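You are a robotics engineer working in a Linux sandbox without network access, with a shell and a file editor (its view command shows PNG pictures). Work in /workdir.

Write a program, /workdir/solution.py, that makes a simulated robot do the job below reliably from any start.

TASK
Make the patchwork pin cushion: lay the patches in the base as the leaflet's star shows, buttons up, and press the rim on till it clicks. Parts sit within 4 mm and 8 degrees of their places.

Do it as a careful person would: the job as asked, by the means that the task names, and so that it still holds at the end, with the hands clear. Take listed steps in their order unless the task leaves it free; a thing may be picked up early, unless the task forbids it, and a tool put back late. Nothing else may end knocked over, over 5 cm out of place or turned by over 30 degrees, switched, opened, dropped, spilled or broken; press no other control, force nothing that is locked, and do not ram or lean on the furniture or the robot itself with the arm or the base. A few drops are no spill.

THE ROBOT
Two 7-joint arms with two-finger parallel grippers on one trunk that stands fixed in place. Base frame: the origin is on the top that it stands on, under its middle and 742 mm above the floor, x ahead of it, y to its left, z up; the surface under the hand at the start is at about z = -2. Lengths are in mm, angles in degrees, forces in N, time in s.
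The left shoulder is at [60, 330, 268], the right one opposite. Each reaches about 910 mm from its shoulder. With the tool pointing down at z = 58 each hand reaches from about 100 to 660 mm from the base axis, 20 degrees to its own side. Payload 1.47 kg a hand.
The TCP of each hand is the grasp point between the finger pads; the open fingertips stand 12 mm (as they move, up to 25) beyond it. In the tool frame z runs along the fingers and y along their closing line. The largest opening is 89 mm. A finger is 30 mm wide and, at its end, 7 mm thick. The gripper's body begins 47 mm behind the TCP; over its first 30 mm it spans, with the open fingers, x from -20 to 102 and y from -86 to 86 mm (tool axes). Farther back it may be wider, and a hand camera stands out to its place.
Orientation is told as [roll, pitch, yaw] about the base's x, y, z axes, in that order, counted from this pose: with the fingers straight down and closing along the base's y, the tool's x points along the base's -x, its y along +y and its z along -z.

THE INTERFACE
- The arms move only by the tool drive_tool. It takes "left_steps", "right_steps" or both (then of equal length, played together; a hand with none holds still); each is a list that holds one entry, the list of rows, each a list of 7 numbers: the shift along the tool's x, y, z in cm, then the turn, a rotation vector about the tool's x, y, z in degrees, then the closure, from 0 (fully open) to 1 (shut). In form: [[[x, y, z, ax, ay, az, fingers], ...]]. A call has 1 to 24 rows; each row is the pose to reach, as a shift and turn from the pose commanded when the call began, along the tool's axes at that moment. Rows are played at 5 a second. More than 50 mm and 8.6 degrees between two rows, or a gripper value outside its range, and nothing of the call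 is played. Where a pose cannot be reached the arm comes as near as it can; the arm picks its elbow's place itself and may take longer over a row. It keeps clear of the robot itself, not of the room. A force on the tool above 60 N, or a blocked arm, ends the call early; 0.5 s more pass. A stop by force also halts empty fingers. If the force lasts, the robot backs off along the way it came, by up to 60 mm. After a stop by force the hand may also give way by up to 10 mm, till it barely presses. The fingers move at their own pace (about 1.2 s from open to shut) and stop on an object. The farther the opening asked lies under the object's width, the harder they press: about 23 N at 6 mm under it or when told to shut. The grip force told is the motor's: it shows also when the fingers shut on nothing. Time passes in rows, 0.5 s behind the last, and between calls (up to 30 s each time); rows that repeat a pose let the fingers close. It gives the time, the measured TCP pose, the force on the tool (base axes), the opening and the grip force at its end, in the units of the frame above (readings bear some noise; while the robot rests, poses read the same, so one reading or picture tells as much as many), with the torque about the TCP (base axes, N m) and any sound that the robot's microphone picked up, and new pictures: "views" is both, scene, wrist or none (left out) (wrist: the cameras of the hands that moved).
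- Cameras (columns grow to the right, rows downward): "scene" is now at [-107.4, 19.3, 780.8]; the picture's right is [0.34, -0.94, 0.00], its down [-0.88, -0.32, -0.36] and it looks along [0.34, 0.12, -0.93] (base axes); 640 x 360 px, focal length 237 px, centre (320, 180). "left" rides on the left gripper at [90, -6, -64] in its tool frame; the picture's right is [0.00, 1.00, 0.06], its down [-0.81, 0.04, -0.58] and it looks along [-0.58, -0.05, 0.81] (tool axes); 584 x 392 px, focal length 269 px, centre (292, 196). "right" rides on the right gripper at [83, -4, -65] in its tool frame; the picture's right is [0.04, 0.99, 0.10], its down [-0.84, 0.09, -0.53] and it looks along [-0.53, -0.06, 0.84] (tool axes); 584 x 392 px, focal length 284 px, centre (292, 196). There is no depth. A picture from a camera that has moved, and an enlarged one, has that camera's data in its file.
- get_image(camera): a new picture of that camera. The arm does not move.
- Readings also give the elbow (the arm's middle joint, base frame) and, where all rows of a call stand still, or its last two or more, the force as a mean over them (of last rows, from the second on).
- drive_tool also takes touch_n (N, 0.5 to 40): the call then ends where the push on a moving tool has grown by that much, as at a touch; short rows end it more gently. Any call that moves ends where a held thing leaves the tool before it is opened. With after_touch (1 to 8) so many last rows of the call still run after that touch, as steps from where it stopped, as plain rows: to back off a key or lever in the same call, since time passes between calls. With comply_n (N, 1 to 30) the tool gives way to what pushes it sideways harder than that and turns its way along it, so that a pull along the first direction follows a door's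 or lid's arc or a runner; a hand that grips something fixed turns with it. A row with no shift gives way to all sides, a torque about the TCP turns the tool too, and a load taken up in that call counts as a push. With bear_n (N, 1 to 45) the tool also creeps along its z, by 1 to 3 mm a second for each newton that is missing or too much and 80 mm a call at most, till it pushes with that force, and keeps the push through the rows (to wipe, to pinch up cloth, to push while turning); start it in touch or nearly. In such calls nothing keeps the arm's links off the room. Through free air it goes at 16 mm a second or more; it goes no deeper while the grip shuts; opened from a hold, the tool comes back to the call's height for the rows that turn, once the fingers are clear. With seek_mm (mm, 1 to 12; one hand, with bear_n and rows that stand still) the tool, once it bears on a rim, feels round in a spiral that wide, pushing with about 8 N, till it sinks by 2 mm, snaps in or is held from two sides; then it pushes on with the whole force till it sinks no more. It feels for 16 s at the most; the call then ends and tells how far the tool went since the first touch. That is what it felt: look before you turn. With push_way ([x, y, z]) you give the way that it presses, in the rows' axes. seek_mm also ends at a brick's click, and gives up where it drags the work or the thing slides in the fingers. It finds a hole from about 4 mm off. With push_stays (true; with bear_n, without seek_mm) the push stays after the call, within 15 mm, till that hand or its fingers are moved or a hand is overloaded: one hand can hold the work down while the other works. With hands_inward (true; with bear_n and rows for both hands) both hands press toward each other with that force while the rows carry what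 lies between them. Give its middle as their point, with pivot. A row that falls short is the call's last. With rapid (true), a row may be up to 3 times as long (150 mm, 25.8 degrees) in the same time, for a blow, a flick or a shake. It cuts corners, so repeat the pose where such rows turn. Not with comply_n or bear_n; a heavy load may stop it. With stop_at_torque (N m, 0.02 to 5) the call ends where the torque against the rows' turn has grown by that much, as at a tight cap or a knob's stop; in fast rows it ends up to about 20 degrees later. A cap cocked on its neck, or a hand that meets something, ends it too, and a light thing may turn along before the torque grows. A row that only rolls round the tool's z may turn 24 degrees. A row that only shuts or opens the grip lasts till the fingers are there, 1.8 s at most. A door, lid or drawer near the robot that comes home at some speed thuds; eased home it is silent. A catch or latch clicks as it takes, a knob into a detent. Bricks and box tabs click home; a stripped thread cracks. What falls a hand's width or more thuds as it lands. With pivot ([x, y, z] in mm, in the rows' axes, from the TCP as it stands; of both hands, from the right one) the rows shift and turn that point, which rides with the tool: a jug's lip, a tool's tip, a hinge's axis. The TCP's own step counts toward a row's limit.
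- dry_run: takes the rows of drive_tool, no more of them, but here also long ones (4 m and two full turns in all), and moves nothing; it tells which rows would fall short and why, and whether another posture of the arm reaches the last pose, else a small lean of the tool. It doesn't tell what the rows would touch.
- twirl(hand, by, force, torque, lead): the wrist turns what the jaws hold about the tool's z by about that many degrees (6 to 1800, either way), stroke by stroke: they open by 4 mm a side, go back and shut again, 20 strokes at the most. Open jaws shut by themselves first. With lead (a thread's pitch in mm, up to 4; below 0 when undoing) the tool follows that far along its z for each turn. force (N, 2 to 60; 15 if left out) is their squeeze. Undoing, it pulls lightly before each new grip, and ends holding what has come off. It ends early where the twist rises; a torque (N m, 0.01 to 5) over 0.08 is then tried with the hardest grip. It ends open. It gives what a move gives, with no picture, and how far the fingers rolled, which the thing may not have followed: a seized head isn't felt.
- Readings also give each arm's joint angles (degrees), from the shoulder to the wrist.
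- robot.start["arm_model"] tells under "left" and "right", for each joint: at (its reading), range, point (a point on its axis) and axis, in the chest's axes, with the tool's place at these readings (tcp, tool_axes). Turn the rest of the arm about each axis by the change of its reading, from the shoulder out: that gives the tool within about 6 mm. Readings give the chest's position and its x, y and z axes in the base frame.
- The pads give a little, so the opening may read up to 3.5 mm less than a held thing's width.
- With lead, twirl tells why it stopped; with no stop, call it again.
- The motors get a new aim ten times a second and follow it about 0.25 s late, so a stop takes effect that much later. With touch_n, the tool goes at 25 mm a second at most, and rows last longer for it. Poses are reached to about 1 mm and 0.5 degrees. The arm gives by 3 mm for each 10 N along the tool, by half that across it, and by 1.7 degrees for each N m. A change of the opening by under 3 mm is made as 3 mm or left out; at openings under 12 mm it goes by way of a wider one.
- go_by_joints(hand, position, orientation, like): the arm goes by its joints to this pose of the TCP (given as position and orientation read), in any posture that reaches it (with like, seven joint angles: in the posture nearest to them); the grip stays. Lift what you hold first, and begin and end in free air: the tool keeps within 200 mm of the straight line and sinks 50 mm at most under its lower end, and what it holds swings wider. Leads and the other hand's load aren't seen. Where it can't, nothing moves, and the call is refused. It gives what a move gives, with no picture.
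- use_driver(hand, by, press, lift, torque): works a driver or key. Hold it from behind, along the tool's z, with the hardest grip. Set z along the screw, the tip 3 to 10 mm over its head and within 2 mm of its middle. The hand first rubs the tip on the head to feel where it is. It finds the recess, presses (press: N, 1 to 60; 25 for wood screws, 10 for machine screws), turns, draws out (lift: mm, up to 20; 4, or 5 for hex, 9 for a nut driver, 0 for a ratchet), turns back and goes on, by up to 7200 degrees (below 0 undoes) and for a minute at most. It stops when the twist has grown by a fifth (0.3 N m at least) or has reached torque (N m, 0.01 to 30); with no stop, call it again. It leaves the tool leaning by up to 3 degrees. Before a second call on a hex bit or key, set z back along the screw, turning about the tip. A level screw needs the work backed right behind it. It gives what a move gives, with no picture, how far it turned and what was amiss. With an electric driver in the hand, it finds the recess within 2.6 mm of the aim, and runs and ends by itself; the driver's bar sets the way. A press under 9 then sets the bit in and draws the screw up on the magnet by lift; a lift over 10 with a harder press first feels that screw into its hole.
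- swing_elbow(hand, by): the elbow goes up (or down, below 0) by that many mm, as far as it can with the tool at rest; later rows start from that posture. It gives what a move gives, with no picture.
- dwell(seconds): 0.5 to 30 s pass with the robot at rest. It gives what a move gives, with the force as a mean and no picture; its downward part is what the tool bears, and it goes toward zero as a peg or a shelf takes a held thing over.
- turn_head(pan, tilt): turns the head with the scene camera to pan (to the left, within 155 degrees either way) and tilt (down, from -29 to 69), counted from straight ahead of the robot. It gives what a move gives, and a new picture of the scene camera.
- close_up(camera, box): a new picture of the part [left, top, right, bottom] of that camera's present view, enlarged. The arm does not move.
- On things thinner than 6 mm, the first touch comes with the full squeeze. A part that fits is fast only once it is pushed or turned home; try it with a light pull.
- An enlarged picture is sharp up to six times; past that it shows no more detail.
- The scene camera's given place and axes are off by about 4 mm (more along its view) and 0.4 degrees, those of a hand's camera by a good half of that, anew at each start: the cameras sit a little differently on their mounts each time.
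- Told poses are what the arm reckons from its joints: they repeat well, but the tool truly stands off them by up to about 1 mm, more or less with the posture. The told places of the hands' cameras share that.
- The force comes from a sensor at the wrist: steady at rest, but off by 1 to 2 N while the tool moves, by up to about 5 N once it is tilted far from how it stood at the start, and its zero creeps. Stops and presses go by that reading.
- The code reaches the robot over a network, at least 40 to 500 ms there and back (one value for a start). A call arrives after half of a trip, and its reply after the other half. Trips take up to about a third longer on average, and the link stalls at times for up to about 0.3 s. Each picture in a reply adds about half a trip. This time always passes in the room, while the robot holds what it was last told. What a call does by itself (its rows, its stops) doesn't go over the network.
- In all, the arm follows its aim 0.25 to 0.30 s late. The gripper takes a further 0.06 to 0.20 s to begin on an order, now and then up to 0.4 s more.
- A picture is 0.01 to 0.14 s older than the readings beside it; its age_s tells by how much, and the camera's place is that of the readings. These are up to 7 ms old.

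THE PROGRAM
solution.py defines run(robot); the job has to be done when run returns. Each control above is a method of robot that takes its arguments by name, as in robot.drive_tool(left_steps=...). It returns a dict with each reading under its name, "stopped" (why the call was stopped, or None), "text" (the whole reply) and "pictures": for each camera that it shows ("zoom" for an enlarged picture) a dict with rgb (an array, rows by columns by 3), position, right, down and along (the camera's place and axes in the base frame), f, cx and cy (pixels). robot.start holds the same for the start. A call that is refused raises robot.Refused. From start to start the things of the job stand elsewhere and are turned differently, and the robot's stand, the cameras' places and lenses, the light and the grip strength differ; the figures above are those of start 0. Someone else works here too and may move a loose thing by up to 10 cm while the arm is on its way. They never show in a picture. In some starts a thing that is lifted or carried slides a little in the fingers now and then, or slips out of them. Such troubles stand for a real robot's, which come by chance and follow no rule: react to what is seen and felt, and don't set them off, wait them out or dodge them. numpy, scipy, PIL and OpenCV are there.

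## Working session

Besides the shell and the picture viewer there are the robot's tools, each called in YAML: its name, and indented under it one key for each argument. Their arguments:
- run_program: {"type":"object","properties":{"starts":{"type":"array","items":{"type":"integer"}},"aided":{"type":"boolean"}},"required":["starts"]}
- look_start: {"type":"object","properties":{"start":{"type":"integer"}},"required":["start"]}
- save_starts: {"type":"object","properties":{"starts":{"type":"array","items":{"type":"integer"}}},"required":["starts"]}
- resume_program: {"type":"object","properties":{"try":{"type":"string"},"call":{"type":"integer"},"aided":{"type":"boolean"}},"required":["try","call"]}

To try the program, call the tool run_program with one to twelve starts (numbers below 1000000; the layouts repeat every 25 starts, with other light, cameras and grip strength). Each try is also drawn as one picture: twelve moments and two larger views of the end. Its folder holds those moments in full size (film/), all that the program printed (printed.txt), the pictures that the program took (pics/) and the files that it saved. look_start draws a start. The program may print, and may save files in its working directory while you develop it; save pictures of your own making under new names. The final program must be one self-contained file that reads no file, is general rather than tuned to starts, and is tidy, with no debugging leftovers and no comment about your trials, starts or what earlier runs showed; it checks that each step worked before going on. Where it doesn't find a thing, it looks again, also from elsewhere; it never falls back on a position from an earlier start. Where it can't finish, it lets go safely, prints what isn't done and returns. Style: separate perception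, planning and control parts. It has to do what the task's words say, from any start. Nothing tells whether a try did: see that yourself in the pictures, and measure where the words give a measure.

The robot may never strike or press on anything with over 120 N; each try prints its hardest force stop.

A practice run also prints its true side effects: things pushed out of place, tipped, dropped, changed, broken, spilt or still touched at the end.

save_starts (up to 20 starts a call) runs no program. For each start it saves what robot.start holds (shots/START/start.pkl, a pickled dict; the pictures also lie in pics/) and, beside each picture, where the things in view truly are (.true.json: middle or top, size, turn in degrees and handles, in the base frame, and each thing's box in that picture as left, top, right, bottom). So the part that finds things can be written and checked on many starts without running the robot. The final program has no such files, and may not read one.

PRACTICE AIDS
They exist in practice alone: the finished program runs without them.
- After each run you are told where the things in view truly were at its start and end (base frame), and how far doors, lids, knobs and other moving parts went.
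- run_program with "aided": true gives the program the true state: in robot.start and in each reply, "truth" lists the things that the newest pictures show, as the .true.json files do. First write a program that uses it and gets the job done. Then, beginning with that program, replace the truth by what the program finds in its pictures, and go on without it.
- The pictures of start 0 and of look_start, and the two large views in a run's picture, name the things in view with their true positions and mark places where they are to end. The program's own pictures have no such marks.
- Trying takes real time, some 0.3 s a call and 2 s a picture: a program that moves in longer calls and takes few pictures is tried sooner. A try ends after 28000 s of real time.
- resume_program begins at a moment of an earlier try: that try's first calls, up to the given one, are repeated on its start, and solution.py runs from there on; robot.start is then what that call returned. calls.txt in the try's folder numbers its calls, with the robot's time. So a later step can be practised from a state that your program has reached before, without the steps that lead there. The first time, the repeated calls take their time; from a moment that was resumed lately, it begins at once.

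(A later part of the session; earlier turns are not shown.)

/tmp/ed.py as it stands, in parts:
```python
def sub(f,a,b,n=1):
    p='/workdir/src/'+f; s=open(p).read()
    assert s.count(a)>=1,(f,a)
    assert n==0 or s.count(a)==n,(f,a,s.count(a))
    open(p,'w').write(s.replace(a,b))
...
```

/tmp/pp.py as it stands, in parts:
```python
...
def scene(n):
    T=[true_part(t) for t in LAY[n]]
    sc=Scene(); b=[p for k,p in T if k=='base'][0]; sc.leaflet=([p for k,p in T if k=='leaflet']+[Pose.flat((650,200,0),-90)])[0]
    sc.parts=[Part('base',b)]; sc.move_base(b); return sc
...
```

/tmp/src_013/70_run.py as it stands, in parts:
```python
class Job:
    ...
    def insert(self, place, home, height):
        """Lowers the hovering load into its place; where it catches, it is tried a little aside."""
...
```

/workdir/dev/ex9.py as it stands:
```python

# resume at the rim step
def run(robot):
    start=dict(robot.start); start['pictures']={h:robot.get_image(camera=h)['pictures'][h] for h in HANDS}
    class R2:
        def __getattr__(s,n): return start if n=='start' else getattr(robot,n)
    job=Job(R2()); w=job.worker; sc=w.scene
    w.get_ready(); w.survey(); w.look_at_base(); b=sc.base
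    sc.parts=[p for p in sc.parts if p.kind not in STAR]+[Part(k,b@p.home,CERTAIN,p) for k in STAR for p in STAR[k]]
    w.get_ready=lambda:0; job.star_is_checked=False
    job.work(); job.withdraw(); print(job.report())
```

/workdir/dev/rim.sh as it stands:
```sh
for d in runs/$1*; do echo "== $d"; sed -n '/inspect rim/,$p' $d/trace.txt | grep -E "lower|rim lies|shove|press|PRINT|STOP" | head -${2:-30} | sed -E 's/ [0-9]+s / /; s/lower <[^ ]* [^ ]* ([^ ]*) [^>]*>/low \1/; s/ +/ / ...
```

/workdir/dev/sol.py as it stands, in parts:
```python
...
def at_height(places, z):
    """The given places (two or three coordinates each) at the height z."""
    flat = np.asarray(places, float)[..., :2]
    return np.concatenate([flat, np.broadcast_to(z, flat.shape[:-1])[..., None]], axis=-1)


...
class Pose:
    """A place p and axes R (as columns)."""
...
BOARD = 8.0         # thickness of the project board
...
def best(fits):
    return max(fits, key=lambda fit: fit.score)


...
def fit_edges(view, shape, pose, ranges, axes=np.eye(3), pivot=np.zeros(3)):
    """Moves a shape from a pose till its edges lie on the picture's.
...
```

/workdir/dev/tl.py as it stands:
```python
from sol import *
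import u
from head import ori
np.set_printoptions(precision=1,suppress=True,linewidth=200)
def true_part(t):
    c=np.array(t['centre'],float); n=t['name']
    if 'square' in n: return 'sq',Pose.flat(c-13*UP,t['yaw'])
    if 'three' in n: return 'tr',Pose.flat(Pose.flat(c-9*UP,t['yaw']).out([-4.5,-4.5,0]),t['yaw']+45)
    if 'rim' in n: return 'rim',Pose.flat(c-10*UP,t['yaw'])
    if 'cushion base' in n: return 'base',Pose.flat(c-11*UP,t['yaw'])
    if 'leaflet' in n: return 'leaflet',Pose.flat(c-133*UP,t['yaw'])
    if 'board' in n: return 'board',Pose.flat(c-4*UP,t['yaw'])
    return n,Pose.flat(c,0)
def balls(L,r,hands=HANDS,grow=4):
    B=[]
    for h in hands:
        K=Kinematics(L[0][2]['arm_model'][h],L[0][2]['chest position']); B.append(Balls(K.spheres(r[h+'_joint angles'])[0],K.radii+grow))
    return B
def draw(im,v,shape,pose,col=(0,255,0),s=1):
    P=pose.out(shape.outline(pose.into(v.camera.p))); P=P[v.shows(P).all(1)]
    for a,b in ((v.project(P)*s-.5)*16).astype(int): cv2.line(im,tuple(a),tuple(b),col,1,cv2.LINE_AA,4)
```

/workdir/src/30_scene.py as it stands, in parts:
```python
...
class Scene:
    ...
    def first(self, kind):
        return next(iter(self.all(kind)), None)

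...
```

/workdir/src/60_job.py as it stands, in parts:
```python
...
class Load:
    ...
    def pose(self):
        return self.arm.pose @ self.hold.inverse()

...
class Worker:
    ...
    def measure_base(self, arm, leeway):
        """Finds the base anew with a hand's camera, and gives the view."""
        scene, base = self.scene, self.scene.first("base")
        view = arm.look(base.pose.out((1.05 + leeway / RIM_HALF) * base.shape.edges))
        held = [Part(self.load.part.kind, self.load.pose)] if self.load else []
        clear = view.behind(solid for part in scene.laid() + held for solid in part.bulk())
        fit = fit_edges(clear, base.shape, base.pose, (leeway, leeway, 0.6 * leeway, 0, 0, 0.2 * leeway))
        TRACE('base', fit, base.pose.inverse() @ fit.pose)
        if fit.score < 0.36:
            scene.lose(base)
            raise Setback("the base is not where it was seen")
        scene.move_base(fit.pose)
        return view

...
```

```bash
cd /workdir && for r in 034 035 036 037; do bash dev/rim.sh $r; done; cat dev/ev.py
```

```text
== runs/034_start14
#37 low -0.4 [ 0.1 -0.2 0.5]|#41 rim lies <-5.0 6.1 20.7 y-0.3 t4.9>|#46 shove 90.0 6.1 [ -0.2 104.6 39.1] [-0.3 0.8 0. ]|#49 rim lies <-5.2 -0.5 15.1 y0.1 t3.7>|#53 shove 180.0 5.2 [-104.9 -0.1 38.5] [-0.9 -0.1 -0.2]|#56 rim lies <1.0 -0.1 10.4 y-0.1 t0.1>|#63 press touch left [83. 83. 55.2] -0.1|#66 press touch right [-83. -83. 55.2] -0.7|#67 press 15.0 [-5.4 4.8 15.4] [-7.4 -1.8 16.1] True|#74 PRINT The pin cushion is made.|
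== runs/035_start16
#36 low -2.2 [0.5 0.3 1.2]|#40 rim lies <5.2 4.5 20.6 y89.6 t5.0>|#45 shove 0.0 5.2 [105.7 0.3 39.1] [0.4 0.9 0.2]|#48 rim lies <-0.4 5.1 15.4 y89.9 t3.4>|#52 shove 90.0 5.1 [ -0. 105.3 38.7] [-0.7 -0.1 0.4]|#55 rim lies <0.3 0.6 10.3 y89.9 t0.3>|#61 press touch left [83. 83. 55.2] -1.5|#64 press touch right [-83. -83. 55.2] 0.2|#65 press 15.0 [-3.1 1.3 14.3] [-4.6 -1.8 15.1] True|#72 PRINT The pin cushion is made.|
== runs/036_start22

== runs/037_start7
#26 PRINT Setback: the rim lies otherwise than planned for|#39 low -1.9 [-0.2 0.1 1.5]|#43 rim lies <6.1 5.0 19.5 y90.0 t5.2>|#48 shove 0.0 6.1 [105.3 -0.3 39.2] [-0.3 0.7 0.5]|#51 rim lies <-0.2 4.8 13.9 y89.9 t3.6>|#55 shove 90.0 4.8 [ -0. 105. 39.2] [-1. 0. 0.6]|#58 rim lies <0.3 0.1 9.0 y90.0 t0.4>|#64 press touch left [83. 83. 55.2] -1.9|#67 press touch right [-83. -83. 55.2] -0.9|#68 press 15.0 [-6.8 3.3 15. ] [-7.1 -3.6 14.8] True|#75 PRINT The pin cushion is made.|
# ev.py runs... : final true offsets from the aided log
import sys,glob; sys.path.insert(0,'/workdir/dev')
from tl import *
def offsets(tr,base=None):
    P=[true_part(t) for t in tr]
    sq=[p for k,p in P if k=='sq']
    fr=[p for k,p in P if k=='base'] or [p.raised(-9) for k,p in P if k=='rim' and min(apart(p.p,q.p) for q in sq)<20]
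    if not fr: return None
    base=fr[0]; out={}
    for kind in STAR:
        out[kind]=[]
        for pl in STAR[kind]:
            c=[base.inverse()@p for k,p in P if k==('sq' if SHAPES[kind] is SQUARE else 'tr')]
            if not c: continue
            m=[6.36,0,0] if SHAPES[kind] is TRIANGLE else [0,0,0]
            b=min(c,key=lambda p:apart(p.p,pl.home.p))
            if apart(b.p,pl.home.p)>15: continue
            q=Pose.flat([0,0,0],90*STAR[kind].index(pl))
            out[kind].append([*q.into(b.out(m)-pl.home.out(m)),wrap(b.yaw-pl.home.yaw,SHAPES[kind].period)])
    return out
if __name__=='__main__':
    A={k:[] for k in STAR}
    for a in sys.argv[1:]:
        for d in sorted(glob.glob('/workdir/runs/'+a+'*')):
            L=u.log(d,False)
            for i in range(len(L)-1,0,-1):
                tr=L[i][2].get('truth')
                o=tr and sum('patch' in t['name'] for t in tr)>=13 and offsets(tr)
                if o: break
            if not o: continue
            print(d[14:],i,' | '.join(k[0]+' '+' '.join('(%.0f %.0f%s %.0f°)'%(v[0],v[1],'' if abs(v[2])<2 else ' Z%.0f'%v[2],v[3]) for v in o[k]) for k in o),'MAX %.1f'%max(np.hypot(v[0],v[1]) for k in o for v in o[k]))
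            for k in o: A[k]+=o[k]
    for k in A: print(k,np.mean(A[k],0),np.std(A[k],0))
```

```bash
cd /workdir && head -50 runs/036_start22/trace.txt | cut -c1-220; cat src/30_scene.py
```

```text
#17 542s survey <614.8 152.8 -6.6 y-92.2 t0.0> <619.7 153.3 -11.7 y-92.2 t0.0> []
#21 568s base fit<286.8 83.3 -13.0 y0.8 t0.0> s0.51 v0.92 <-3.5 -0.6 -5.9 y0.1 t0.0>
#23 570s base fit<287.4 83.3 -12.0 y0.8 t0.0> s0.60 v0.68 <0.5 -0.0 1.0 y0.0 t0.0>
#23 570s laid blue fit<334.4 132.2 -2.0 y-2.1 t0.0> s0.37 v1.00 <-0.3 0.2 0.0 y-2.9 t0.0> 69
#23 570s laid blue fit<240.1 128.7 -2.0 y93.9 t0.0> s0.37 v1.00 <-1.9 -1.4 -0.0 y3.0 t0.0> 100
#23 570s laid blue fit<242.4 37.2 -2.0 y-179.3 t0.0> s0.34 v1.00 <-2.3 -2.5 -0.0 y-0.1 t0.0> 67
#23 570s laid blue fit<340.1 37.0 -2.0 y-88.2 t0.0> s0.31 v0.93 <-0.9 4.0 0.0 y0.9 t0.0> 46
#23 570s laid red fit<282.1 118.7 -2.0 y45.8 t0.0> s0.48 v1.00 <1.7 -5.5 -0.0 y-0.0 t0.0> 92
#23 570s laid red fit<253.3 71.0 -2.0 y137.5 t0.0> s0.46 v1.00 <-4.1 -1.4 -0.0 y1.7 t0.0> 95
#23 570s laid red fit<293.9 46.8 -2.0 y-135.8 t0.0> s0.40 v1.00 <1.7 -3.9 0.0 y-1.7 t0.0> 55
#23 570s laid red fit<321.8 95.3 -2.0 y-46.2 t0.0> s0.42 v1.00 <-3.6 -1.3 0.0 y-2.0 t0.0> 32
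#23 570s laid cream fit<300.0 140.9 -2.0 y-133.9 t0.0> s0.48 v1.00 <-2.2 2.9 -0.0 y0.3 t0.0> 100
#23 570s laid cream fit<231.3 87.5 -2.0 y-41.1 t0.0> s0.48 v1.00 <4.8 -2.1 -0.0 y3.1 t0.0> 100
#23 570s laid cream fit<281.9 20.3 -2.0 y45.5 t0.0> s0.47 v1.00 <-1.1 -6.0 0.0 y-0.4 t0.0> 100
#23 570s laid cream fit<344.9 72.0 -2.0 y132.5 t0.0> s0.34 v1.00 <-1.1 2.0 0.0 y-3.4 t0.0> 42
#23 570s laid yellow fit<293.2 78.5 -2.0 y0.8 t0.0> s0.41 v0.95 <5.7 -4.9 0.0 y-0.1 t0.0> 88
#25 572s base fit<287.2 83.4 -12.1 y0.9 t0.0> s0.60 v0.62 <-0.2 0.1 -0.1 y0.0 t0.0>
#25 572s laid red fit<282.0 118.7 -2.1 y45.9 t0.0> s0.47 v1.00 <1.7 -5.6 -0.0 y0.1 t0.0> 92
#25 572s laid cream fit<230.3 87.1 -2.1 y-40.0 t0.0> s0.49 v1.00 <4.6 -3.0 -0.0 y4.1 t0.0> 100
#25 572s laid cream fit<282.1 14.6 -2.1 y45.7 t0.0> s0.57 v1.00 <-5.0 -10.3 0.0 y-0.1 t0.0> 100
#25 572s laid yellow fit<294.9 77.2 -2.1 y7.5 t0.0> s0.36 v0.91 <7.6 -6.3 0.0 y6.6 t0.0> 94
#30 582s laid red fit<283.5 123.3 -2.1 y45.9 t0.0> s0.31 v0.93 <6.1 -3.5 -0.0 y0.0 t0.0> 32
#30 582s inspect red <282.0 118.7 -2.1 y45.9 t0.0> fit<283.5 123.3 -2.1 y45.9 t0.0> s0.31 v0.93
#30 582s PRINT Setback: a red patch is not where it was seen
#32 585s base fit<298.5 83.0 -12.8 y0.9 t0.0> s0.66 v0.62 <11.3 -0.5 -0.6 y0.0 t0.0>
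#32 585s laid blue fit<344.7 130.1 -2.8 y0.3 t0.0> s0.45 v1.00 <-1.1 -1.6 0.0 y-0.6 t0.0> 100
#32 585s laid blue fit<252.6 127.5 -2.8 y83.9 t0.0> s0.32 v1.00 <-2.9 -2.8 -0.0 y-7.0 t0.0> 65
#32 585s laid blue fit<249.6 36.0 -2.8 y-174.5 t0.0> s0.34 v0.91 <1.6 -1.7 -0.0 y4.7 t0.0> 39
#32 585s laid blue fit<346.0 42.3 -2.8 y-86.9 t0.0> s0.38 v0.93 <-6.6 -1.2 0.0 y2.2 t0.0> 60
#32 585s laid red fit<262.3 70.0 -2.8 y134.1 t0.0> s0.42 v1.00 <-3.0 0.6 -0.0 y-1.7 t0.0> 52
#32 585s laid red fit<304.4 46.9 -2.8 y-134.2 t0.0> s0.40 v1.00 <1.9 -4.6 0.0 y-0.1 t0.0> 50
#32 585s laid red fit<335.6 89.9 -2.8 y-44.6 t0.0> s0.55 v1.00 <1.8 -3.2 0.0 y-0.5 t0.0> 92
#32 585s laid cream fit<313.7 141.1 -2.8 y-132.6 t0.0> s0.44 v1.00 <-4.3 4.4 -0.0 y1.6 t0.0> 57
#32 585s laid cream fit<242.2 88.2 -2.8 y-40.4 t0.0> s0.45 v1.00 <3.9 -1.5 -0.0 y3.7 t0.0> 50
#32 585s laid cream fit<297.4 9.9 -2.8 y50.6 t0.0> s0.47 v0.95 <-5.3 -16.1 0.0 y4.8 t0.0> 38
#32 585s laid cream fit<354.5 64.5 -2.8 y134.5 t0.0> s0.58 v1.00 <-5.1 8.3 0.0 y-1.4 t0.0> 100
#32 585s laid yellow fit<310.5 78.4 -2.8 y1.0 t0.0> s0.37 v0.89 <11.9 -4.8 0.0 y0.2 t0.0> 58
#34 586s base fit<297.2 82.8 -12.1 y0.8 t0.0> s0.64 v0.65 <-1.3 -0.2 0.7 y-0.0 t0.0>
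#34 586s laid blue fit<343.3 45.6 -2.1 y-91.9 t0.0> s0.42 v0.93 <-10.1 -2.5 0.0 y-2.8 t0.0> 66
#34 586s laid cream fit<312.8 142.3 -2.1 y-133.6 t0.0> s0.46 v1.00 <-5.6 3.7 -0.0 y0.6 t0.0> 57
#34 586s laid cream fit<298.2 14.2 -2.1 y59.4 t0.0> s0.38 v0.95 <-0.6 -14.6 0.0 y13.5 t0.0> 42
#34 586s laid cream fit<352.8 64.8 -2.1 y133.1 t0.0> s0.58 v0.95 <-4.5 8.2 0.0 y-2.7 t0.0> 100
#34 586s laid yellow fit<309.4 77.0 -2.1 y-4.1 t0.0> s0.36 v0.89 <12.1 -6.0 0.0 y-4.9 t0.0> 60
#36 589s laid blue fit<338.5 45.2 -2.1 y-89.0 t0.0> s0.39 v0.95 <-9.7 -7.3 0.0 y0.2 t0.0> 55
#36 589s inspect blue <343.3 45.6 -2.1 y-91.9 t0.0> fit<338.5 45.2 -2.1 y-89.0 t0.0> s0.39 v0.95
#36 589s PRINT Setback: a blue patch is not where it was seen
#38 592s base fit<297.4 82.9 -12.8 y0.9 t0.0> s0.63 v0.62 <0.2 0.1 -0.7 y0.0 t0.0>
#38 592s laid blue fit<342.6 129.7 -2.8 y-4.0 t0.0> s0.44 v0.93 <-2.1 -1.9 -0.0 y-4.9 t0.0> 100
#38 592s laid blue fit<257.6 128.3 -2.8 y87.3 t0.0> s0.36 v1.00 <-2.0 -8.9 -0.0 y-3.6 t0.0> 56
#38 592s laid blue fit<250.9 33.6 -2.8 y-168.5 t0.0> s0.39 v0.89 <-0.7 0.5 0.0 y10.6 t0.0> 34


WORK_RADIUS = 640.0  # all work lies this near the base


class Scene:
    """What is known of the table, and where parts that are not known are likeliest to be."""

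    def __init__(self):
        self.table = -3.0  # the top's height, good to a centimetre till a hand has measured it
        self.leaflet = None
        self.base = None   # the base's pose as a hand last measured it
        self.refuted = []  # sightings that a close look did not bear out
        self.vacated = []  # the parts as they lay before they were taken
        self.parts = []
        self.spots = level_grid(*TABLE, 30.0, 15.0)
        self.chances = np.ones(self.spots.shape[:2])

    def all(self, kind):
        return [part for part in self.parts if part.kind == kind]

    def first(self, kind):
        return next(iter(self.all(kind)), None)

    def loose(self, kind):
        return [part for part in self.all(kind) if part.place is None]

    def laid(self):
        return [part for part in self.parts if part.place is not None]

    def missing(self):
        return [kind for kind, count in KIT.items() if len(self.all(kind)) < count]

    def free_places(self, kind):
        return [place for place in PLACES[kind] if all(part.place is not place for part in self.parts)]

    def fixtures(self):
        leaflet = [] if self.leaflet is None else Part("leaflet", self.leaflet).bulk()
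        return [*POST, *(solid.grown(6.0) for solid in leaflet)]

    def legible(self, view):
        """Which of the spots a view shows well enough to find a patch there."""
        steep = apart(self.spots, view.camera.p) < 1.8 * (view.camera.p[2] - self.table)
        return view.shows(self.spots) & steep

    def take_in(self, view):
        """Adds the missing parts that a view shows; the surest sightings of each kind are kept."""
        legible = self.legible(view)
        if not legible.any():
            return
        found = find_parts(view, KIT, self.table + BOARD / 2, self.spots[legible])
        for part in found:
            part.score -= 0.08 * sum(overlap(part, other) for other in self.refuted)
        found = [part for part in found if part.score > LIKELY]
        self.chances[ndimage.binary_erosion(legible, np.ones((3, 3)))] *= 0.03
        kept, base = [], self.first("base")
        for part in distinct(self.parts + found):
            near = base is None or apart(part.pose.p, base.pose.p) < WORK_RADIUS
            if near and sum(other.kind == part.kind for other in kept) < KIT[part.kind]:
                kept.append(part)
        self.parts = kept

    def take(self, part):
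        """Notes that the spot where a part lay flat on the board or the table is bare now."""
        if part.pose.tilt < 4.0 and part.pose.p[2] < self.base.p[2] + 4.0:
            self.vacated = [former for former in self.vacated if not overlap(former, part)]
            self.vacated.append(Part(part.kind, part.pose))

    def lose(self, part):
        """Forgets a part; it is likely near its last place."""
        self.parts.remove(part)
        self.chances += 3.0 * np.exp(-0.5 * (apart(self.spots, part.pose.p) / 90.0) ** 2)

    def refute(self, part):
        self.lose(part)
        self.refuted.append(part)

    def next_spot(self):
        """Where to look next for missing parts: the chances are best near the known ones."""
        nearest = np.min([apart(self.spots, part.pose.p) for part in self.parts], axis=0)
        bare = (np.abs(self.leaflet.into(self.spots)[..., :2]) > (210.0, 95.0)).any(axis=-1)
        bare &= (apart(self.spots, self.first("base").pose.p) < WORK_RADIUS) & (self.spots[..., 0] > -60.0)
        odds = ndimage.gaussian_filter(bare * self.chances * np.exp(-nearest / 120.0), 1.5) * bare
        spot = self.spots[np.unravel_index(odds.argmax(), odds.shape)]
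        self.chances[apart(self.spots, spot) < 70.0] *= 0.2
        return spot

    def move_base(self, pose):
        """Takes a new measure of the base, and with it of all that lies in it."""
        base = self.first("base")
        pose = base.shape.alike(pose, self.base or pose)
        for part in self.laid():
            part.pose = pose @ self.base.inverse() @ part.pose
        base.pose, base.score = pose, CERTAIN
        self.base, self.table = pose, pose.p[2] - BOARD

    def levels(self, place):
        """The heights at which a patch may lie flat near a place."""
        if np.abs(self.base.into(place)[:2]).max() < 75.0:
            return [self.base.p[2] + BASE_FLOOR]
        return [self.table, self.table + BOARD]

    def measure_loose(self, view, part, area):
        """The best fit of a loose part near the pose at which it is thought to be."""
        if part.kind not in STAR:
            on_base = apart(part.pose.p, self.base.p) < RIM_HALF
            return fit_rim(view, part.pose, self.base.p[2] + (RIM_SEAT + 6.0 if on_base else -3.0))
        if part.place is not None:
            return self.measure_laid(view, part)
        found = [seen for seen in find_parts(view, [part.kind], part.pose.p[2], area, 0.4)
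                 if apart(seen.pose.p, part.pose.p) < 55.0
                 and not any(overlap(seen, other) for other in self.laid() if other.kind == part.kind)]
        fits = [fit_on_level(view, part.shape, seen.pose, z)
                for seen in found[:2] for z in self.levels(seen.pose.p)]
        plain = max(fits, key=lambda fit: fit.score, default=Fit(part.pose, 0.0, 0.0))
        TRACE('levels', *fits)
        return fit_tilt(view, part.shape, plain, (4, 4, 6, 14, 14, 3)) if fits else plain

    def measure_laid(self, view, part):
        """The fit of a patch that lies in the cushion."""
        view = view.behind(other.bulk()[1] for other in self.laid() if other is not part)
        level = Pose.flat(at_height(part.pose.p, self.base.p[2] + BASE_FLOOR), part.pose.yaw)
        fit = fit_edges(view, LAID[part.kind], level, (5, 5, 0, 0, 0, 8))
        TRACE('laid', part.kind, fit, (self.base @ part.place.home).inverse() @ part.shape.alike(fit.pose, self.base @ part.place.home), round(100 * colour_share(view, part.kind, fit.pose)))
        return fit if colour_share(view, part.kind, fit.pose) > 0.25 else replace(fit, score=0.0)

    def due_pose(self, part):
        """Where a laid patch should lie: out of the way till the star is full, and then at home."""
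        home, snug = (part.shape.alike(self.base @ part.place.home.moved(shift), part.pose)
                      for shift in (0.0, part.place.snug))
        nearer_snug = apart(part.pose.p, snug.p) < apart(part.pose.p, home.p)
        return snug if nearer_snug and self.free_places("yellow") else home

    def resting_poses(self, part):
        """Poses on bare spots, where a part can be put down for a new grip."""
        others = [other for other in self.parts if other.place is None and other is not part]
        if part.kind not in STAR:
            return [former.pose for former in self.vacated if former.kind == part.kind][-1:]
        spots = [former.pose for former in self.vacated if former.kind in STAR
                 and all(apart(former.pose.p, other.pose.p) > other.shape.radius + 38.0 for other in others)]
        return [spot.spun(yaw) for spot in spots for yaw in np.arange(0.0, 360.0, 45.0)]
```

```bash
cd /workdir && cat src/22_fit.py src/15_parts.py; cat dev/ds.py dev/tl.py
```

```text
class EdgeScan:
    """How strong an edge the picture has at each distance beside some pieces of line."""

    def __init__(self, view, pieces, reach):
        self.view, self.middles = view, pieces.mean(axis=1)
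        self.scale = view.pixel_size(self.middles)
        ends = view.project(pieces)
        along = unit(ends[:, 1] - ends[:, 0])
        self.across = np.stack([along[:, 1], -along[:, 0]], axis=1)
        self.step = float(np.median(self.scale)) / 2
        self.half = int(reach / self.step) + 8
        offsets = np.arange(-self.half, self.half + 1) * self.step / self.scale[:, None]
        spots = np.linspace(ends[:, 0], ends[:, 1], 9, axis=1)
        pixels = spots[:, None] + offsets[:, :, None, None] * self.across[:, None, None]
        ranked = np.sort(view.sample(pixels), axis=2)  # the middle values pass over printed dots
        profile = ranked[:, :, 2:6].mean(axis=2)
        slope = length(ndimage.gaussian_filter1d(profile, 1.8, axis=1, order=1))
        level = ndimage.uniform_filter1d(length(profile), 25, axis=1) + 60.0
        self.slope = slope
        self.strength = slope / (slope + 0.014 * level)

    def shifts(self, motions):
        """How far each piece moves across itself for motions (pieces, k, 3) of its middle."""
        moved = self.view.project(self.middles[:, None] + 0.01 * motions)
        pixels = (moved - self.view.project(self.middles)[:, None]) / 0.01
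        return np.einsum("nki,ni->nk", pixels, self.across) * self.scale[:, None]

    def support(self, offsets, slack):
        """Edge strength within `slack` of the offsets (..., pieces)."""
        size = 2 * int(slack / self.step) + 1
        spread = ndimage.maximum_filter1d(self.strength, size, axis=1)
        spread = ndimage.uniform_filter1d(spread, size, axis=1)
        index = np.clip(np.rint(offsets / self.step).astype(int) + self.half, 0, 2 * self.half)
        return spread[np.arange(len(spread)), index]

    def peaks(self, offsets, slack):
        """Place and strength of the best edge near each offset."""
        s, rows = self.slope, np.arange(len(self.slope))
        places = (np.arange(1, 2 * self.half) - self.half) * self.step
        summit = (s[:, 1:-1] >= s[:, :-2]) & (s[:, 1:-1] > s[:, 2:])
        nearness = np.exp(-0.5 * ((places - offsets[:, None]) / slack) ** 2)
        k = np.argmax(summit * nearness * s[:, 1:-1], axis=1)
        before, top, after = s[rows, k], s[rows, k + 1], s[rows, k + 2]
        fine = np.clip(0.5 * (after - before) / np.maximum(2 * top - before - after, 1e-6), -1, 1)
        return places[k] + fine * self.step, self.strength[rows, k + 1] * summit[rows, k]


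@dataclass(frozen=True, eq=False)
class Fit:
    pose: Pose
    score: float  # mean edge strength along the visible outline, 0 to 1
    seen: float   # the share of the outline that was in sight


def best(fits):
    return max(fits, key=lambda fit: fit.score)


def best_motion(scan, shifts, ranges, finest):
    """Coarse-to-fine search for the small motion that puts the most pieces on edges."""
    lever = np.maximum(np.abs(shifts).max(axis=0), 1e-3)
    spans = ranges * lever
    step = max(finest, spans.max() / 6)
    while np.prod(2 * np.floor(spans / step + 0.4) + 1) > 6000:
        step *= 1.2
    counts = np.floor(spans / step + 0.4).astype(int)
    tries = np.array(list(itertools.product(*(range(-n, n + 1) for n in counts)))) * step / lever
    while True:
        merit = scan.support(tries @ shifts.T, 0.6 * step).mean(axis=1)
        merit -= 0.01 * ((tries / np.maximum(ranges, 1e-6)) ** 2).sum(axis=1)
        tries = tries[np.argsort(-merit)[:12]]
        if step <= finest:
            return tries[0]
        step /= 2
        around = itertools.product(*((-1, 0, 1) if span > 0.6 * step else (0,) for span in spans))
        tries = (tries[:, None] + np.array(list(around)) * step / lever).reshape(-1, 6)
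        tries = np.unique(np.clip(tries, -ranges, ranges).round(4), axis=0)


def fit_edges(view, shape, pose, ranges, axes=np.eye(3), pivot=np.zeros(3)):
    """Moves a shape from a pose till its edges lie on the picture's.

    The six ranges bound the shifts along `axes` and the turns about them,
    which go round the shape's point `pivot`.
    """
    ranges = np.array(ranges, float)
    firmness = np.diag(1 / np.maximum(ranges / 2, 1e-3) ** 2)
    total, fit = np.zeros(6), Fit(pose, 0.0, 0.0)
    for share in (1.0, 0.25, 0.0):
        pieces = fit.pose.out(shape.outline(fit.pose.into(view.camera.p)))
        clear = view.shows(pieces).all(axis=1)
        pieces = pieces[clear]
        if len(pieces) < 5:
            return Fit(fit.pose, 0.0, 0.0)
        arms = pieces.mean(axis=1) - fit.pose.out(pivot)
        motions = np.concatenate([np.broadcast_to(axes.T, (len(arms), 3, 3)),
                                  np.radians(np.cross(axes.T, arms[:, None]))], axis=1)
        scan = EdgeScan(view, pieces, 2.0 + share * length(length(motions).max(axis=0) * ranges))
        shifts = scan.shifts(motions)
        noise = max(0.2, scan.step)
        motion = best_motion(scan, shifts, share * ranges, 2 * noise)
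        for slack in (3 * noise, 2 * noise, 2 * noise, 1.5 * noise):
            places, strength = scan.peaks(shifts @ motion, 3 * noise)
            weight = strength / (1 + ((places - shifts @ motion) / slack) ** 2) ** 2 / noise ** 2
            motion = np.linalg.solve(shifts.T @ (weight[:, None] * shifts) + firmness,
                                     shifts.T @ (weight * places) - firmness @ total)
        total += motion
        agreement = np.exp(-0.5 * ((places - shifts @ motion) / (2.5 * noise)) ** 2)
        turned = from_rotvec(axes @ motion[3:]) @ fit.pose.R
        moved = Pose(fit.pose.out(pivot) + axes @ motion[:3] - turned @ pivot, turned)
        fit = Fit(moved, float(np.mean(strength * agreement)), float(clear.mean()))
    return fit


def fit_tilt(view, shape, plain, ranges, axes=np.eye(3)):
    """A freer fit in place of a plain one, where it is clearly better and clearly tilted."""
    free = fit_edges(view, shape, plain.pose, ranges, axes)
    TRACE('plainly', plain, free)
    return free if free.score > plain.score + 0.06 and free.pose.gap(plain.pose)[1] > 6.0 else plain


def fit_rim(view, pose, z):
    """The fit of the rim near a pose and the height z; it may lean over an edge in any direction."""
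    shape, leans = SHAPES["rim"], [np.eye(3), *from_rotvec(at_height(circle(3.5, 6), 0.0))]
    starts = [Pose(at_height(pose.p, z), lean @ turn(2, pose.yaw)) for lean in leans]
    rough = [fit_edges(view, shape, start, (22, 22, 6, 0, 0, 4)).pose for start in starts]
    return best([fit_edges(view, shape, start, (3, 3, 3, 2, 2, 1)) for start in rough])


def fit_on_level(view, shape, pose, z):
    """The fit of a patch that was seen at a pose, given that it truly lies at the height z."""
    ray = pose.raised(PATCH_TOP).p - view.camera.p
    return fit_edges(view, shape, pose.moved(ray * (z - pose.p[2]) / ray[2]), (3, 3, 0, 0, 0, 4))


# ---------------------------------------------------------------------------------------------
# The kit
# ---------------------------------------------------------------------------------------------

BOARD = 8.0         # thickness of the project board
PATCH_TOP = 14.0    # heights over a part's own underside
BUTTON_TOP = 26.0
BASE_FLOOR = 10.0
WALL_TOP = 22.0
RIM_TOP = 20.0
RIM_SEAT = 10.0     # the seated rim's underside over the base's
BUTTON_WIDTH = 14.0
BAR_WIDTH = 21.5    # of the rim's four bars
BAR_MIDDLE = 80.0   # from the rim's middle
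RIM_HALF = 90.5


@dataclass(frozen=True, eq=False)
class Shape:
    """The look of a part in its own frame, whose origin is on its underside."""
    edges: np.ndarray        # short pieces (n, 2, 3) of its edges
    bulk: tuple              # the solids that it is made of
    period: float = 360.0    # the turn after which it looks the same
    plan: np.ndarray = None  # longer pieces of its level top outline
    face: np.ndarray = None  # points that show its colour

    def outline(self, eye):
        return self.edges[~hidden(self.edges.mean(axis=1), eye, self.bulk)]

    def only(self, chosen):
        return replace(self, edges=self.edges[chosen])

    def alike(self, pose, model):
        """Of the poses that look the same as `pose`, the one turned most like the model."""
        spin = wrap(model.yaw - pose.yaw)
        return pose.spun(spin - wrap(spin, self.period))

    @property
    def radius(self):
        return float(length(self.edges[..., :2]).max())

    @property
    def core(self):
        """A radius that lies wholly inside the outline."""
        return 0.5 * self.radius * (0.75 if self.period > 90.0 else 1.3)


def square(half):
    return half * np.array([[1.0, 1.0], [-1.0, 1.0], [-1.0, -1.0], [1.0, -1.0]])


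def circle(radius, count=12):
    return radius * direction(np.arange(count) * 360.0 / count)[:, :2]


def frame_bars(inner, outer, heights):
    bar = Solid.box((inner, outer), (-outer, outer), heights).grown(-0.3)
    return tuple(bar.placed(Pose.flat(np.zeros(3), yaw)) for yaw in (0, 90, 180, 270))


def patch_shape(corners, period):
    """A padded prism with its button over the origin."""
    button = circle(BUTTON_WIDTH / 2 * 1.02)
    edges = [cut_loop(corners, 12.0, 6.5, 1.5), cut_loop(corners, 2.4, 6.5, 1.5),
             cut_loop(button, 23.4, 9.0), cut_loop(circle(4.7, 8), BUTTON_TOP, 9.0)]
    body = Solid.around(np.concatenate([at_height(0.99 * corners, z) for z in (0.0, 11.9)]))
    knob = Solid.around(np.concatenate([at_height(button, z) for z in (12.0, 23.2)]))
    face = cut_loop(0.8 * corners, PATCH_TOP, 3.0)[:, 0]
    return Shape(np.concatenate(edges), (body, knob), period, cut_loop(corners, 12.0, 18.0, 2.0), face)


def base_shape():
    loops = ((90.5, 9.3), (82.5, 21.8), (73.0, 21.8), (73.0, BASE_FLOOR))
    edges = np.concatenate([cut_loop(square(half), z, 20.0, 4.0) for half, z in loops])
    plan = np.concatenate([cut_loop(square(half), 18.0, 28.0, 4.0) for half in (90.0, 73.0)])
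    return Shape(edges, frame_bars(73.0, 82.5, (0.0, 21.8)), 90.0, plan,
                 cut_loop(square(78.0), WALL_TOP, 10.0)[:, 0])


def rim_shape():
    loops = ((90.5, 19.7), (69.3, 19.7))
    edges = np.concatenate([cut_loop(square(half), z, 16.0, 3.0) for half, z in loops])
    plan = np.concatenate([cut_loop(square(half), 18.0, 28.0, 4.0) for half, _ in loops])
    bulk = frame_bars(69.3, 90.5, (12.0, 19.7)) + frame_bars(83.0, 90.5, (0.0, 19.7))
    return Shape(edges, bulk, 90.0, plan, cut_loop(square(BAR_MIDDLE), RIM_TOP, 10.0)[:, 0])


SHEET = Pose(np.array([0.0, -95.0, 4.0]), turn(0, 59.7))  # in the leaflet's frame; z is its front


def leaflet_print():
    """Points on the leaflet's front, and how far each lies in its title or one of its pictures."""
    x, y = np.mgrid[-203:210:14, 4:300:14].reshape(2, -1)
    across = np.abs(wrap(x - 50.0, 100.0))
    up = np.minimum(np.abs(y - 191.0) + 3.0, np.abs(y - 64.0) - 3.0)
    title = (np.abs(y - 284.0) < 10.0) & (np.abs(x + 20.0) < 177.0)
    ink = np.clip((43.0 - np.maximum(across, up)) / 12.0, 0.0, 1.0) + 0.8 * title
    return SHEET.out(np.stack([x, y, np.zeros_like(x)], axis=1)), ink


def leaflet_shape():
    """A sheet that faces -y and leans on two ribs over a foot plate."""
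    sheet = SHEET.out([[-210, 0, 0], [210, 0, 0], [210, 301, 0], [-210, 301, 0]])
    lines = list(zip(sheet, np.roll(sheet, -1, axis=0))) + [((-210, 96, 2), (210, 96, 2))]
    for side in (-1, 1):
        lines += [((210 * side, -95, 2), (210 * side, 96, 2)),
                  ((124 * side, 89, 3), (124 * side, 27, 210))]
    edges = np.concatenate([cut_line(a, b, 50.0, 5.0) for a, b in lines])
    slab = Solid.around(np.concatenate([sheet + 2 * UP, sheet - 2 * UP])).grown(-0.5)
    return Shape(edges, (slab,))


SQUARE = patch_shape(np.concatenate([[[23.6, -21.1], [23.6, 21.1]] @ turn(2, yaw)[:2, :2].T
                                     for yaw in (0, 90, 180, 270)]), 90.0)
# A triangle's x points from its button to its long side.
TRIANGLE = patch_shape(np.array([[13.5, -27.5], [13.5, 27.5], [10.7, 30.3], [-18.0, 1.6],
                                 [-18.0, -1.6], [10.7, -30.3]]), 360.0)
SHAPES = {"blue": SQUARE, "yellow": SQUARE, "red": TRIANGLE, "cream": TRIANGLE,
          "base": base_shape(), "rim": rim_shape(), "leaflet": leaflet_shape()}


# Laid among others, a patch shows only its top.
LAID = {kind: shape.only(shape.edges[:, 0, 2] > 10.0) for kind, shape in SHAPES.items()}


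@dataclass(frozen=True, eq=False)
class Place:
    """A part's place in the base's frame.

    The part is let down where it has most room and then slid out of the way of the next ones.
    """
    home: Pose
    entry: np.ndarray  # shifts from home
    snug: np.ndarray


def places(count, home, yaw=0.0, entry=(0.0, 0.0), snug=(0.0, 0.0), z=BASE_FLOOR):
    """A place and its copies round the base's middle."""
    quarters = [Pose.flat(np.zeros(3), 90.0 * i) for i in range(count)]
    return [Place(quarter @ Pose.flat((*home, z), yaw), *quarter.out(at_height([entry, snug], 0.0)))
            for quarter in quarters]


# The leaflet's star, in the leaflet's order.
STAR = {"blue": places(4, (48.0, 48.0), 0.0, (-3.0, -3.0), (1.0, 1.0)),
        "red": places(4, (-9.9, 38.1), 45.0, (1.6, 1.9), (-0.9, -4.4)),
        "cream": places(4, (9.9, 57.9), 225.0, (-1.0, -1.4), (1.2, 1.0)),
        "yellow": places(1, (0.0, 0.0))}
PLACES = {**STAR, "rim": places(1, (0.0, 0.0), z=RIM_SEAT + 1.0)}
KIT = {"base": 1, **{kind: len(its_places) for kind, its_places in PLACES.items()}}
MIDDLE_GAP = 25.4  # how far from the middle the red triangles must lie to let the last patch in


def name(kind):
    return f"a {kind} patch" if kind in STAR else f"the {kind}"


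@dataclass(eq=False)
class Part:
    """A part as last seen; it has a place once it lies in the cushion."""
    kind: str
    pose: Pose
    score: float = 1.0
    place: Place = None

    @property
    def shape(self):
        return SHAPES[self.kind]

    @property
    def name(self):
        return name(self.kind)

    def bulk(self):
        return [solid.placed(self.pose).grown(1.0) for solid in self.shape.bulk]
import sys,glob; sys.path.insert(0,'/workdir/dev')
from tl import *
import sol
F=sol._fmt
sol.TRACE=lambda *a:None
import pickle,os
def layouts():
    if os.path.exists('/tmp/lay.pkl'): return pickle.load(open('/tmp/lay.pkl','rb'))
    D={}
    import json
    for n in range(65):
        for f in glob.glob(f'/workdir/shots/{n}/pics/*.true.json'):
            j=json.load(open(f)); D.setdefault(n%25,[]).extend(j if isinstance(j,list) else j.get('things',[]))
    for d in glob.glob('/workdir/runs/02[234]*'):
        D[int(d.split('start')[1])%25]+=u.things(u.log(d,False)[:22])
    for n in D:
        K=[]
        for t in D[n]:
            if not any(k['name']==t['name'] and apart(k['centre'],t['centre'])<10 for k in K): K.append(t)
        D[n]=K
    pickle.dump(D,open('/tmp/lay.pkl','wb')); return D
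LAY=layouts()
def surveys(pat='02[234]*'):
    for d in sorted(glob.glob('/workdir/runs/'+pat)):
        L=u.log(d); s=int(d.split('start')[1]); T=[true_part(t) for t in LAY[s%25]]
        i=[k for k,l in enumerate(L) if l[0]=='turn_head'][0]; B=balls(L,L[i][2]); V=[View.of(L[i][2]['pictures']['scene']).behind(B)]
        k=i+1
        while k<len(L) and L[k][0]=='close_up': V.append(View.of(L[k][2]['pictures']['zoom']).behind(B)); k+=1
        H=[]; last={}
        for j,(n,kw,r) in enumerate(L[:27]):
            last.update(r)
            if j>=k and n=='close_up' and kw['camera']!='scene' and '022' not in d:
                h=kw['camera']; tool=Pose(np.array(last[h+'_position']),ori(last[h+'_orientation']))
                H.append(View.of(r['pictures']['zoom']).behind(finger_bulk(tool,last[h+'_opening'])+[Balls(b.middles[:11],b.radii[:11]) for b in balls(L,last)]))
        yield s,T,V,H
class Replay:
    def __init__(s,d):
        s.d='/workdir/runs/'+d; s.L=u.log(s.d); s.start=s.L[0][2]; s.link=Link(s); s.arms={h:Arm(s.link,h) for h in HANDS}
        for a in s.arms.values():
            a.calibrate(a.lens)
            if a.camera_error is None: a.camera_error=np.zeros(3)
        s.T=open(s.d+'/trace.txt').read().split('\n')
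    def at(s,c):
        for l in s.L[:c+1]: s.link.readings.update(l[2])
        arm=s.arms[s.L[c][1]['camera']]; tool=arm.pose; v=View.of(list(s.L[c][2]['pictures'].values())[0])
        return arm,replace(v,camera=v.camera.moved(-tool.R@arm.camera_error)).behind(finger_bulk(tool,arm.opening)),s.L[c][2].get('truth')
from sol import *
import u
from head import ori
np.set_printoptions(precision=1,suppress=True,linewidth=200)
def true_part(t):
    c=np.array(t['centre'],float); n=t['name']
    if 'square' in n: return 'sq',Pose.flat(c-13*UP,t['yaw'])
    if 'three' in n: return 'tr',Pose.flat(Pose.flat(c-9*UP,t['yaw']).out([-4.5,-4.5,0]),t['yaw']+45)
    if 'rim' in n: return 'rim',Pose.flat(c-10*UP,t['yaw'])
    if 'cushion base' in n: return 'base',Pose.flat(c-11*UP,t['yaw'])
    if 'leaflet' in n: return 'leaflet',Pose.flat(c-133*UP,t['yaw'])
    if 'board' in n: return 'board',Pose.flat(c-4*UP,t['yaw'])
    return n,Pose.flat(c,0)
def balls(L,r,hands=HANDS,grow=4):
    B=[]
    for h in hands:
        K=Kinematics(L[0][2]['arm_model'][h],L[0][2]['chest position']); B.append(Balls(K.spheres(r[h+'_joint angles'])[0],K.radii+grow))
    return B
def draw(im,v,shape,pose,col=(0,255,0),s=1):
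    P=pose.out(shape.outline(pose.into(v.camera.p))); P=P[v.shows(P).all(1)]
    for a,b in ((v.project(P)*s-.5)*16).astype(int): cv2.line(im,tuple(a),tuple(b),col,1,cv2.LINE_AA,4)
```

```bash
cd /workdir && for d in runs/028* runs/022* runs/03[3-7]*; do echo "$d $(grep -m3 ' base fit' $d/trace.txt | sed -E 's/#[0-9]+ [0-9]+s base fit//; s/ t0.0//g' | tr '\n' '|')"; done | cut -c1-230
```

```text
runs/028_start14 <539.5 -136.3 4.1 y14.6> s0.73 v0.83 <-4.1 1.5 8.2 y0.2>|<538.3 -136.2 2.7 y14.2> s0.69 v0.45 <-1.1 0.5 -1.3 y-0.4>|<538.4 -135.6 2.9 y14.2> s0.73 v0.37 <0.3 0.5 0.2 y0.0>|
runs/028_start16 <577.1 33.6 3.4 y85.6> s0.66 v0.92 <4.9 3.8 -2.8 y0.5>|<576.9 33.5 4.2 y85.7> s0.73 v0.44 <-0.2 0.1 0.8 y0.1>|<577.1 33.5 4.4 y85.6> s0.68 v0.43 <0.0 -0.1 0.2 y-0.0>|
runs/028_start17 <232.5 116.2 -1.2 y87.3> s0.77 v0.85 <4.2 2.6 -6.4 y0.1>|<232.9 115.2 -1.8 y87.3> s0.68 v0.44 <-1.0 -0.4 -0.6 y0.0>|<232.9 115.4 -2.0 y87.3> s0.64 v0.43 <0.2 -0.0 -0.2 y0.1>|
runs/028_start18 <310.4 178.6 2.6 y88.8> s0.69 v0.94 <3.5 5.6 -7.9 y0.3>|<310.8 179.0 3.4 y88.8> s0.72 v0.72 <0.4 -0.4 0.8 y-0.0>|<310.7 179.0 3.5 y88.8> s0.74 v0.67 <0.0 0.1 0.0 y-0.0>|
runs/028_start19 <327.2 -151.0 6.6 y14.0> s0.72 v0.90 <4.3 1.6 8.2 y-0.2>|<326.7 -151.4 6.2 y13.8> s0.69 v0.48 <-0.5 -0.3 -0.4 y-0.2>|<326.6 -151.2 6.2 y13.8> s0.67 v0.44 <-0.1 0.3 0.0 y0.1>|
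runs/028_start20 <305.4 111.0 -1.2 y7.4> s0.72 v0.87 <-1.9 -0.3 6.0 y0.6>|<305.6 110.3 -0.1 y7.0> s0.67 v0.63 <0.2 -0.7 1.1 y-0.4>|<305.7 110.1 -0.3 y6.9> s0.62 v0.61 <0.1 -0.2 -0.2 y-0.0>|
runs/028_start21 <290.6 157.4 2.1 y9.4> s0.72 v0.87 <-5.9 3.8 5.5 y-0.1>|<290.9 157.6 2.2 y9.4> s0.70 v0.65 <0.3 0.2 0.1 y-0.0>|<290.6 157.5 2.4 y9.4> s0.68 v0.52 <-0.3 -0.1 0.2 y-0.0>|
runs/028_start22 <292.7 78.4 6.5 y0.8> s0.69 v0.85 <2.1 -5.7 14.3 y0.0>|<292.3 78.4 7.4 y0.8> s0.69 v0.58 <-0.3 -0.0 1.0 y0.1>|<291.9 78.0 7.6 y0.9> s0.65 v0.42 <-0.5 -0.4 0.2 y0.1>|
runs/028_start23 <337.7 104.1 -2.4 y79.8> s0.74 v0.90 <-1.7 -0.8 -7.3 y-0.2>|<337.1 104.4 -1.9 y79.8> s0.73 v0.67 <0.3 0.6 0.4 y0.0>|<337.3 104.6 -1.8 y79.7> s0.74 v0.57 <0.2 -0.2 0.1 y-0.0>|
runs/028_start24 <302.7 87.4 -2.0 y10.1> s0.70 v0.90 <-2.4 -1.5 7.8 y0.1>|<302.4 87.3 -1.2 y10.1> s0.74 v0.67 <-0.3 0.0 0.7 y-0.0>|<302.4 87.1 -1.0 y10.1> s0.69 v0.69 <-0.0 -0.3 0.2 y-0.0>|
runs/028_start5 <326.2 154.4 6.0 y82.6> s0.73 v0.91 <-5.5 2.0 0.6 y0.0>|<326.0 155.1 6.6 y82.2> s0.71 v0.52 <0.7 0.3 0.6 y-0.4>|<325.9 154.9 6.8 y82.2> s0.68 v0.47 <-0.2 0.0 0.2 y-0.0>|
runs/028_start7 <566.2 19.0 5.9 y84.5> s0.70 v0.87 <-3.1 6.7 -0.8 y0.2>|<566.5 19.0 7.1 y84.5> s0.73 v0.75 <0.0 -0.4 1.2 y0.0>|<566.6 19.0 7.2 y84.5> s0.71 v0.72 <-0.0 -0.1 0.1 y-0.0>|
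runs/022_start1 <341.9 -147.3 -0.2 y10.5> s0.68 v0.90 <-6.8 2.5 -3.6 y0.6>|<341.6 -147.6 0.3 y10.6> s0.70 v0.44 <-0.4 -0.2 0.5 y0.1>|<341.7 -147.7 0.1 y10.6> s0.66 v0.43 <0.1 -0.1 -0.2 y0.0>|
runs/022_start10 <307.2 6.2 1.5 y-0.4> s0.74 v0.93 <0.6 -5.3 -4.5 y-0.3>|<307.7 6.3 2.3 y-0.5> s0.74 v0.55 <0.5 0.2 0.7 y-0.1>|<307.8 6.4 2.7 y-0.5> s0.73 v0.45 <0.1 0.1 0.4 y0.0>|
runs/022_start11 <543.0 -215.0 0.3 y30.2> s0.67 v0.79 <7.3 2.0 4.2 y0.1>|<542.6 -214.6 0.7 y30.5> s0.68 v0.68 <-0.1 0.5 0.4 y0.2>|<542.8 -214.4 1.0 y30.4> s0.70 v0.67 <0.2 0.0 0.4 y-0.0>|
runs/022_start12 <606.2 -25.0 3.5 y84.1> s0.71 v0.90 <-0.2 -3.8 -6.8 y-0.3>|<606.1 -25.1 3.8 y84.3> s0.72 v0.43 <-0.1 0.0 0.3 y0.1>|<606.5 -24.9 4.2 y84.2> s0.78 v0.38 <0.2 -0.3 0.3 y-0.1>|
runs/022_start13 <577.2 -21.7 6.2 y84.3> s0.69 v0.90 <0.7 0.6 1.0 y0.3>|<577.1 -21.6 6.7 y84.3> s0.67 v0.69 <0.1 0.1 0.4 y0.0>|<577.2 -21.7 6.9 y84.3> s0.65 v0.67 <-0.1 -0.2 0.2 y-0.0>|
runs/022_start15 <523.3 -267.6 1.9 y10.8> s0.68 v0.97 <7.4 7.5 -3.0 y-0.3>|<521.8 -267.3 3.0 y10.8> s0.77 v0.64 <-1.3 0.5 1.1 y0.0>|<521.4 -267.6 3.0 y10.8> s0.73 v0.63 <-0.5 -0.1 0.0 y-0.0>|
runs/022_start2 <592.6 -7.5 1.8 y77.9> s0.67 v0.88 <6.1 -0.6 0.2 y-0.2>|<592.9 -7.4 2.1 y78.0> s0.70 v0.50 <0.1 -0.3 0.3 y0.1>|<592.8 -7.6 2.4 y77.9> s0.76 v0.42 <-0.2 0.0 0.3 y-0.0>|
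runs/022_start4 <297.0 55.7 -0.7 y10.6> s0.70 v0.94 <0.8 5.0 -5.2 y0.2>|<297.1 54.1 0.1 y10.6> s0.74 v0.41 <-0.3 -1.5 0.8 y0.0>|<296.8 54.0 0.4 y10.7> s0.68 v0.36 <-0.3 -0.1 0.3 y0.1>|
runs/022_start6 <567.0 14.1 1.8 y75.6> s0.71 v0.90 <3.3 0.7 -6.7 y-0.3>|<567.3 13.8 1.9 y75.5> s0.65 v0.47 <-0.3 -0.4 0.1 y-0.1>|<567.2 13.6 2.1 y75.6> s0.75 v0.40 <-0.2 0.1 0.1 y0.1>|
runs/022_start7 <566.3 19.1 5.8 y84.5> s0.71 v0.88 <-3.0 6.6 -0.9 y0.2>|<566.6 19.1 7.2 y84.5> s0.73 v0.76 <0.0 -0.3 1.3 y0.0>|<567.0 18.9 7.2 y84.5> s0.72 v0.72 <-0.1 -0.4 0.1 y-0.0>|
runs/022_start8 <266.1 55.7 -1.9 y7.5> s0.72 v0.90 <-2.3 0.3 -1.0 y-0.0>|<265.7 55.6 -1.5 y7.5> s0.75 v0.40 <-0.4 -0.1 0.4 y-0.0>|<265.5 55.4 -1.5 y7.5> s0.70 v0.33 <-0.2 -0.1 0.0 y-0.0>|
runs/022_start9 <563.5 78.2 1.2 y82.9> s0.72 v0.88 <1.2 3.6 5.2 y0.1>|<563.3 78.4 1.3 y83.0> s0.70 v0.67 <0.2 0.2 0.1 y0.1>|<563.0 78.4 1.9 y83.0> s0.74 v0.66 <-0.0 0.3 0.6 y-0.0>|
runs/033_start19 <325.1 -151.3 8.1 y14.0> s0.60 v0.83 <2.1 1.7 9.7 y-0.2>|<325.2 -151.1 8.4 y13.9> s0.77 v0.64 <0.2 0.2 0.3 y-0.0>|<326.3 -152.2 6.8 y13.9> s0.77 v0.47 <0.8 -1.3 -1.6 y-0.1>|
runs/034_start14 <538.2 -135.2 3.5 y14.2> s0.62 v0.91 <-0.7 -0.0 1.0 y-0.4>|<538.3 -135.2 3.5 y14.2> s0.75 v0.68 <0.2 -0.1 -0.0 y0.0>|<537.6 -135.3 3.7 y14.1> s0.71 v0.40 <-0.7 0.1 0.2 y-0.1>|
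runs/035_start16 <576.4 32.5 3.7 y85.3> s0.64 v0.87 <3.8 4.2 -2.8 y0.1>|<576.2 32.5 3.6 y85.3> s0.76 v0.61 <-0.0 0.2 -0.0 y-0.0>|<576.3 32.1 4.3 y85.3> s0.73 v0.37 <-0.4 -0.1 0.6 y-0.0>|
runs/036_start22 <286.8 83.3 -13.0 y0.8> s0.51 v0.92 <-3.5 -0.6 -5.9 y0.1>|<287.4 83.3 -12.0 y0.8> s0.60 v0.68 <0.5 -0.0 1.0 y0.0>|<287.2 83.4 -12.1 y0.9> s0.60 v0.62 <-0.2 0.1 -0.1 y0.0>|
runs/037_start7 <566.0 19.3 5.2 y84.5> s0.58 v0.88 <-2.8 6.4 -2.1 y0.2>|<566.2 19.5 5.2 y84.5> s0.70 v0.65 <0.3 -0.2 -0.0 y0.0>|<567.1 19.3 7.0 y84.6> s0.75 v0.52 <-0.1 -0.9 1.8 y0.1>|
```

```bash
cd /workdir && cat > /tmp/e.py <<'EOF'
import sys; sys.path.insert(0,'dev')
from ed import *
sub('src/60_job.py','''        fit = fit_edges(clear, base.shape, base.pose, (leeway, leeway, 0.6 * leeway, 0, 0, 0.2 * leeway))
''','''        fit = scene.measure_base(clear, leeway)
''')
sub('src/30_scene.py','''    def measure_loose(self''','''    def measure_base(self, view, leeway):
        """The fit of the base within some leeway; at first its height is known only roughly."""
        base, rises = self.first("base"), np.arange(-18.0, 13.0, 6.0) if self.base is None else [0.0]
        starts = [Pose(at_height(base.pose.p, self.table + BOARD + rise), base.pose.R) for rise in rises]
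        ranges = (leeway, leeway, min(0.6 * leeway, 4.0), 0, 0, 0.2 * leeway)
        return best([fit_edges(view, base.shape, start, ranges) for start in starts])

    def measure_loose(self''')
EOF
python3 /tmp/e.py; cat dev/ed.py; dev/build.sh dev dev/ex9.py
```

```text
def sub(f,a,b,n=1):
    p='/workdir/src/'+f; s=open(p).read()
    assert s.count(a)>=1,(f,a)
    assert n==0 or s.count(a)==n,(f,a,s.count(a))
    open(p,'w').write(s.replace(a,b))
def between(f,a,b,new):
    p='/workdir/src/'+f; s=open(p).read(); i=s.index(a); j=s.index(b,i) if b else len(s)
    open(p,'w').write(s[:i]+new+s[j:])Traceback (most recent call last):
  File "/tmp/e.py", line 3, in <module>
    sub('src/60_job.py','''        fit = fit_edges(clear, base.shape, base.pose, (leeway, leeway, 0.6 * leeway, 0, 0, 0.2 * leeway))
    ~~~^^^^^^^^^^^^^^^^^^^^^^^^^^^^^^^^^^^^^^^^^^^^^^^^^^^^^^^^^^^^^^^^^^^^^^^^^^^^^^^^^^^^^^^^^^^^^^^^^^^^^^^^^^^^^^^^^^^^^^^^^^^^^
    ''','''        fit = scene.measure_base(clear, leeway)
    ^^^^^^^^^^^^^^^^^^^^^^^^^^^^^^^^^^^^^^^^^^^^^^^^^^^^^^
    ''')
    ^^^^
  File "/workdir/dev/ed.py", line 2, in sub
    p='/workdir/src/'+f; s=open(p).read()
                           ~~~~^^^
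FileNotFoundError: [Errno 2] No such file or directory: '/workdir/src/src/60_job.py'
```

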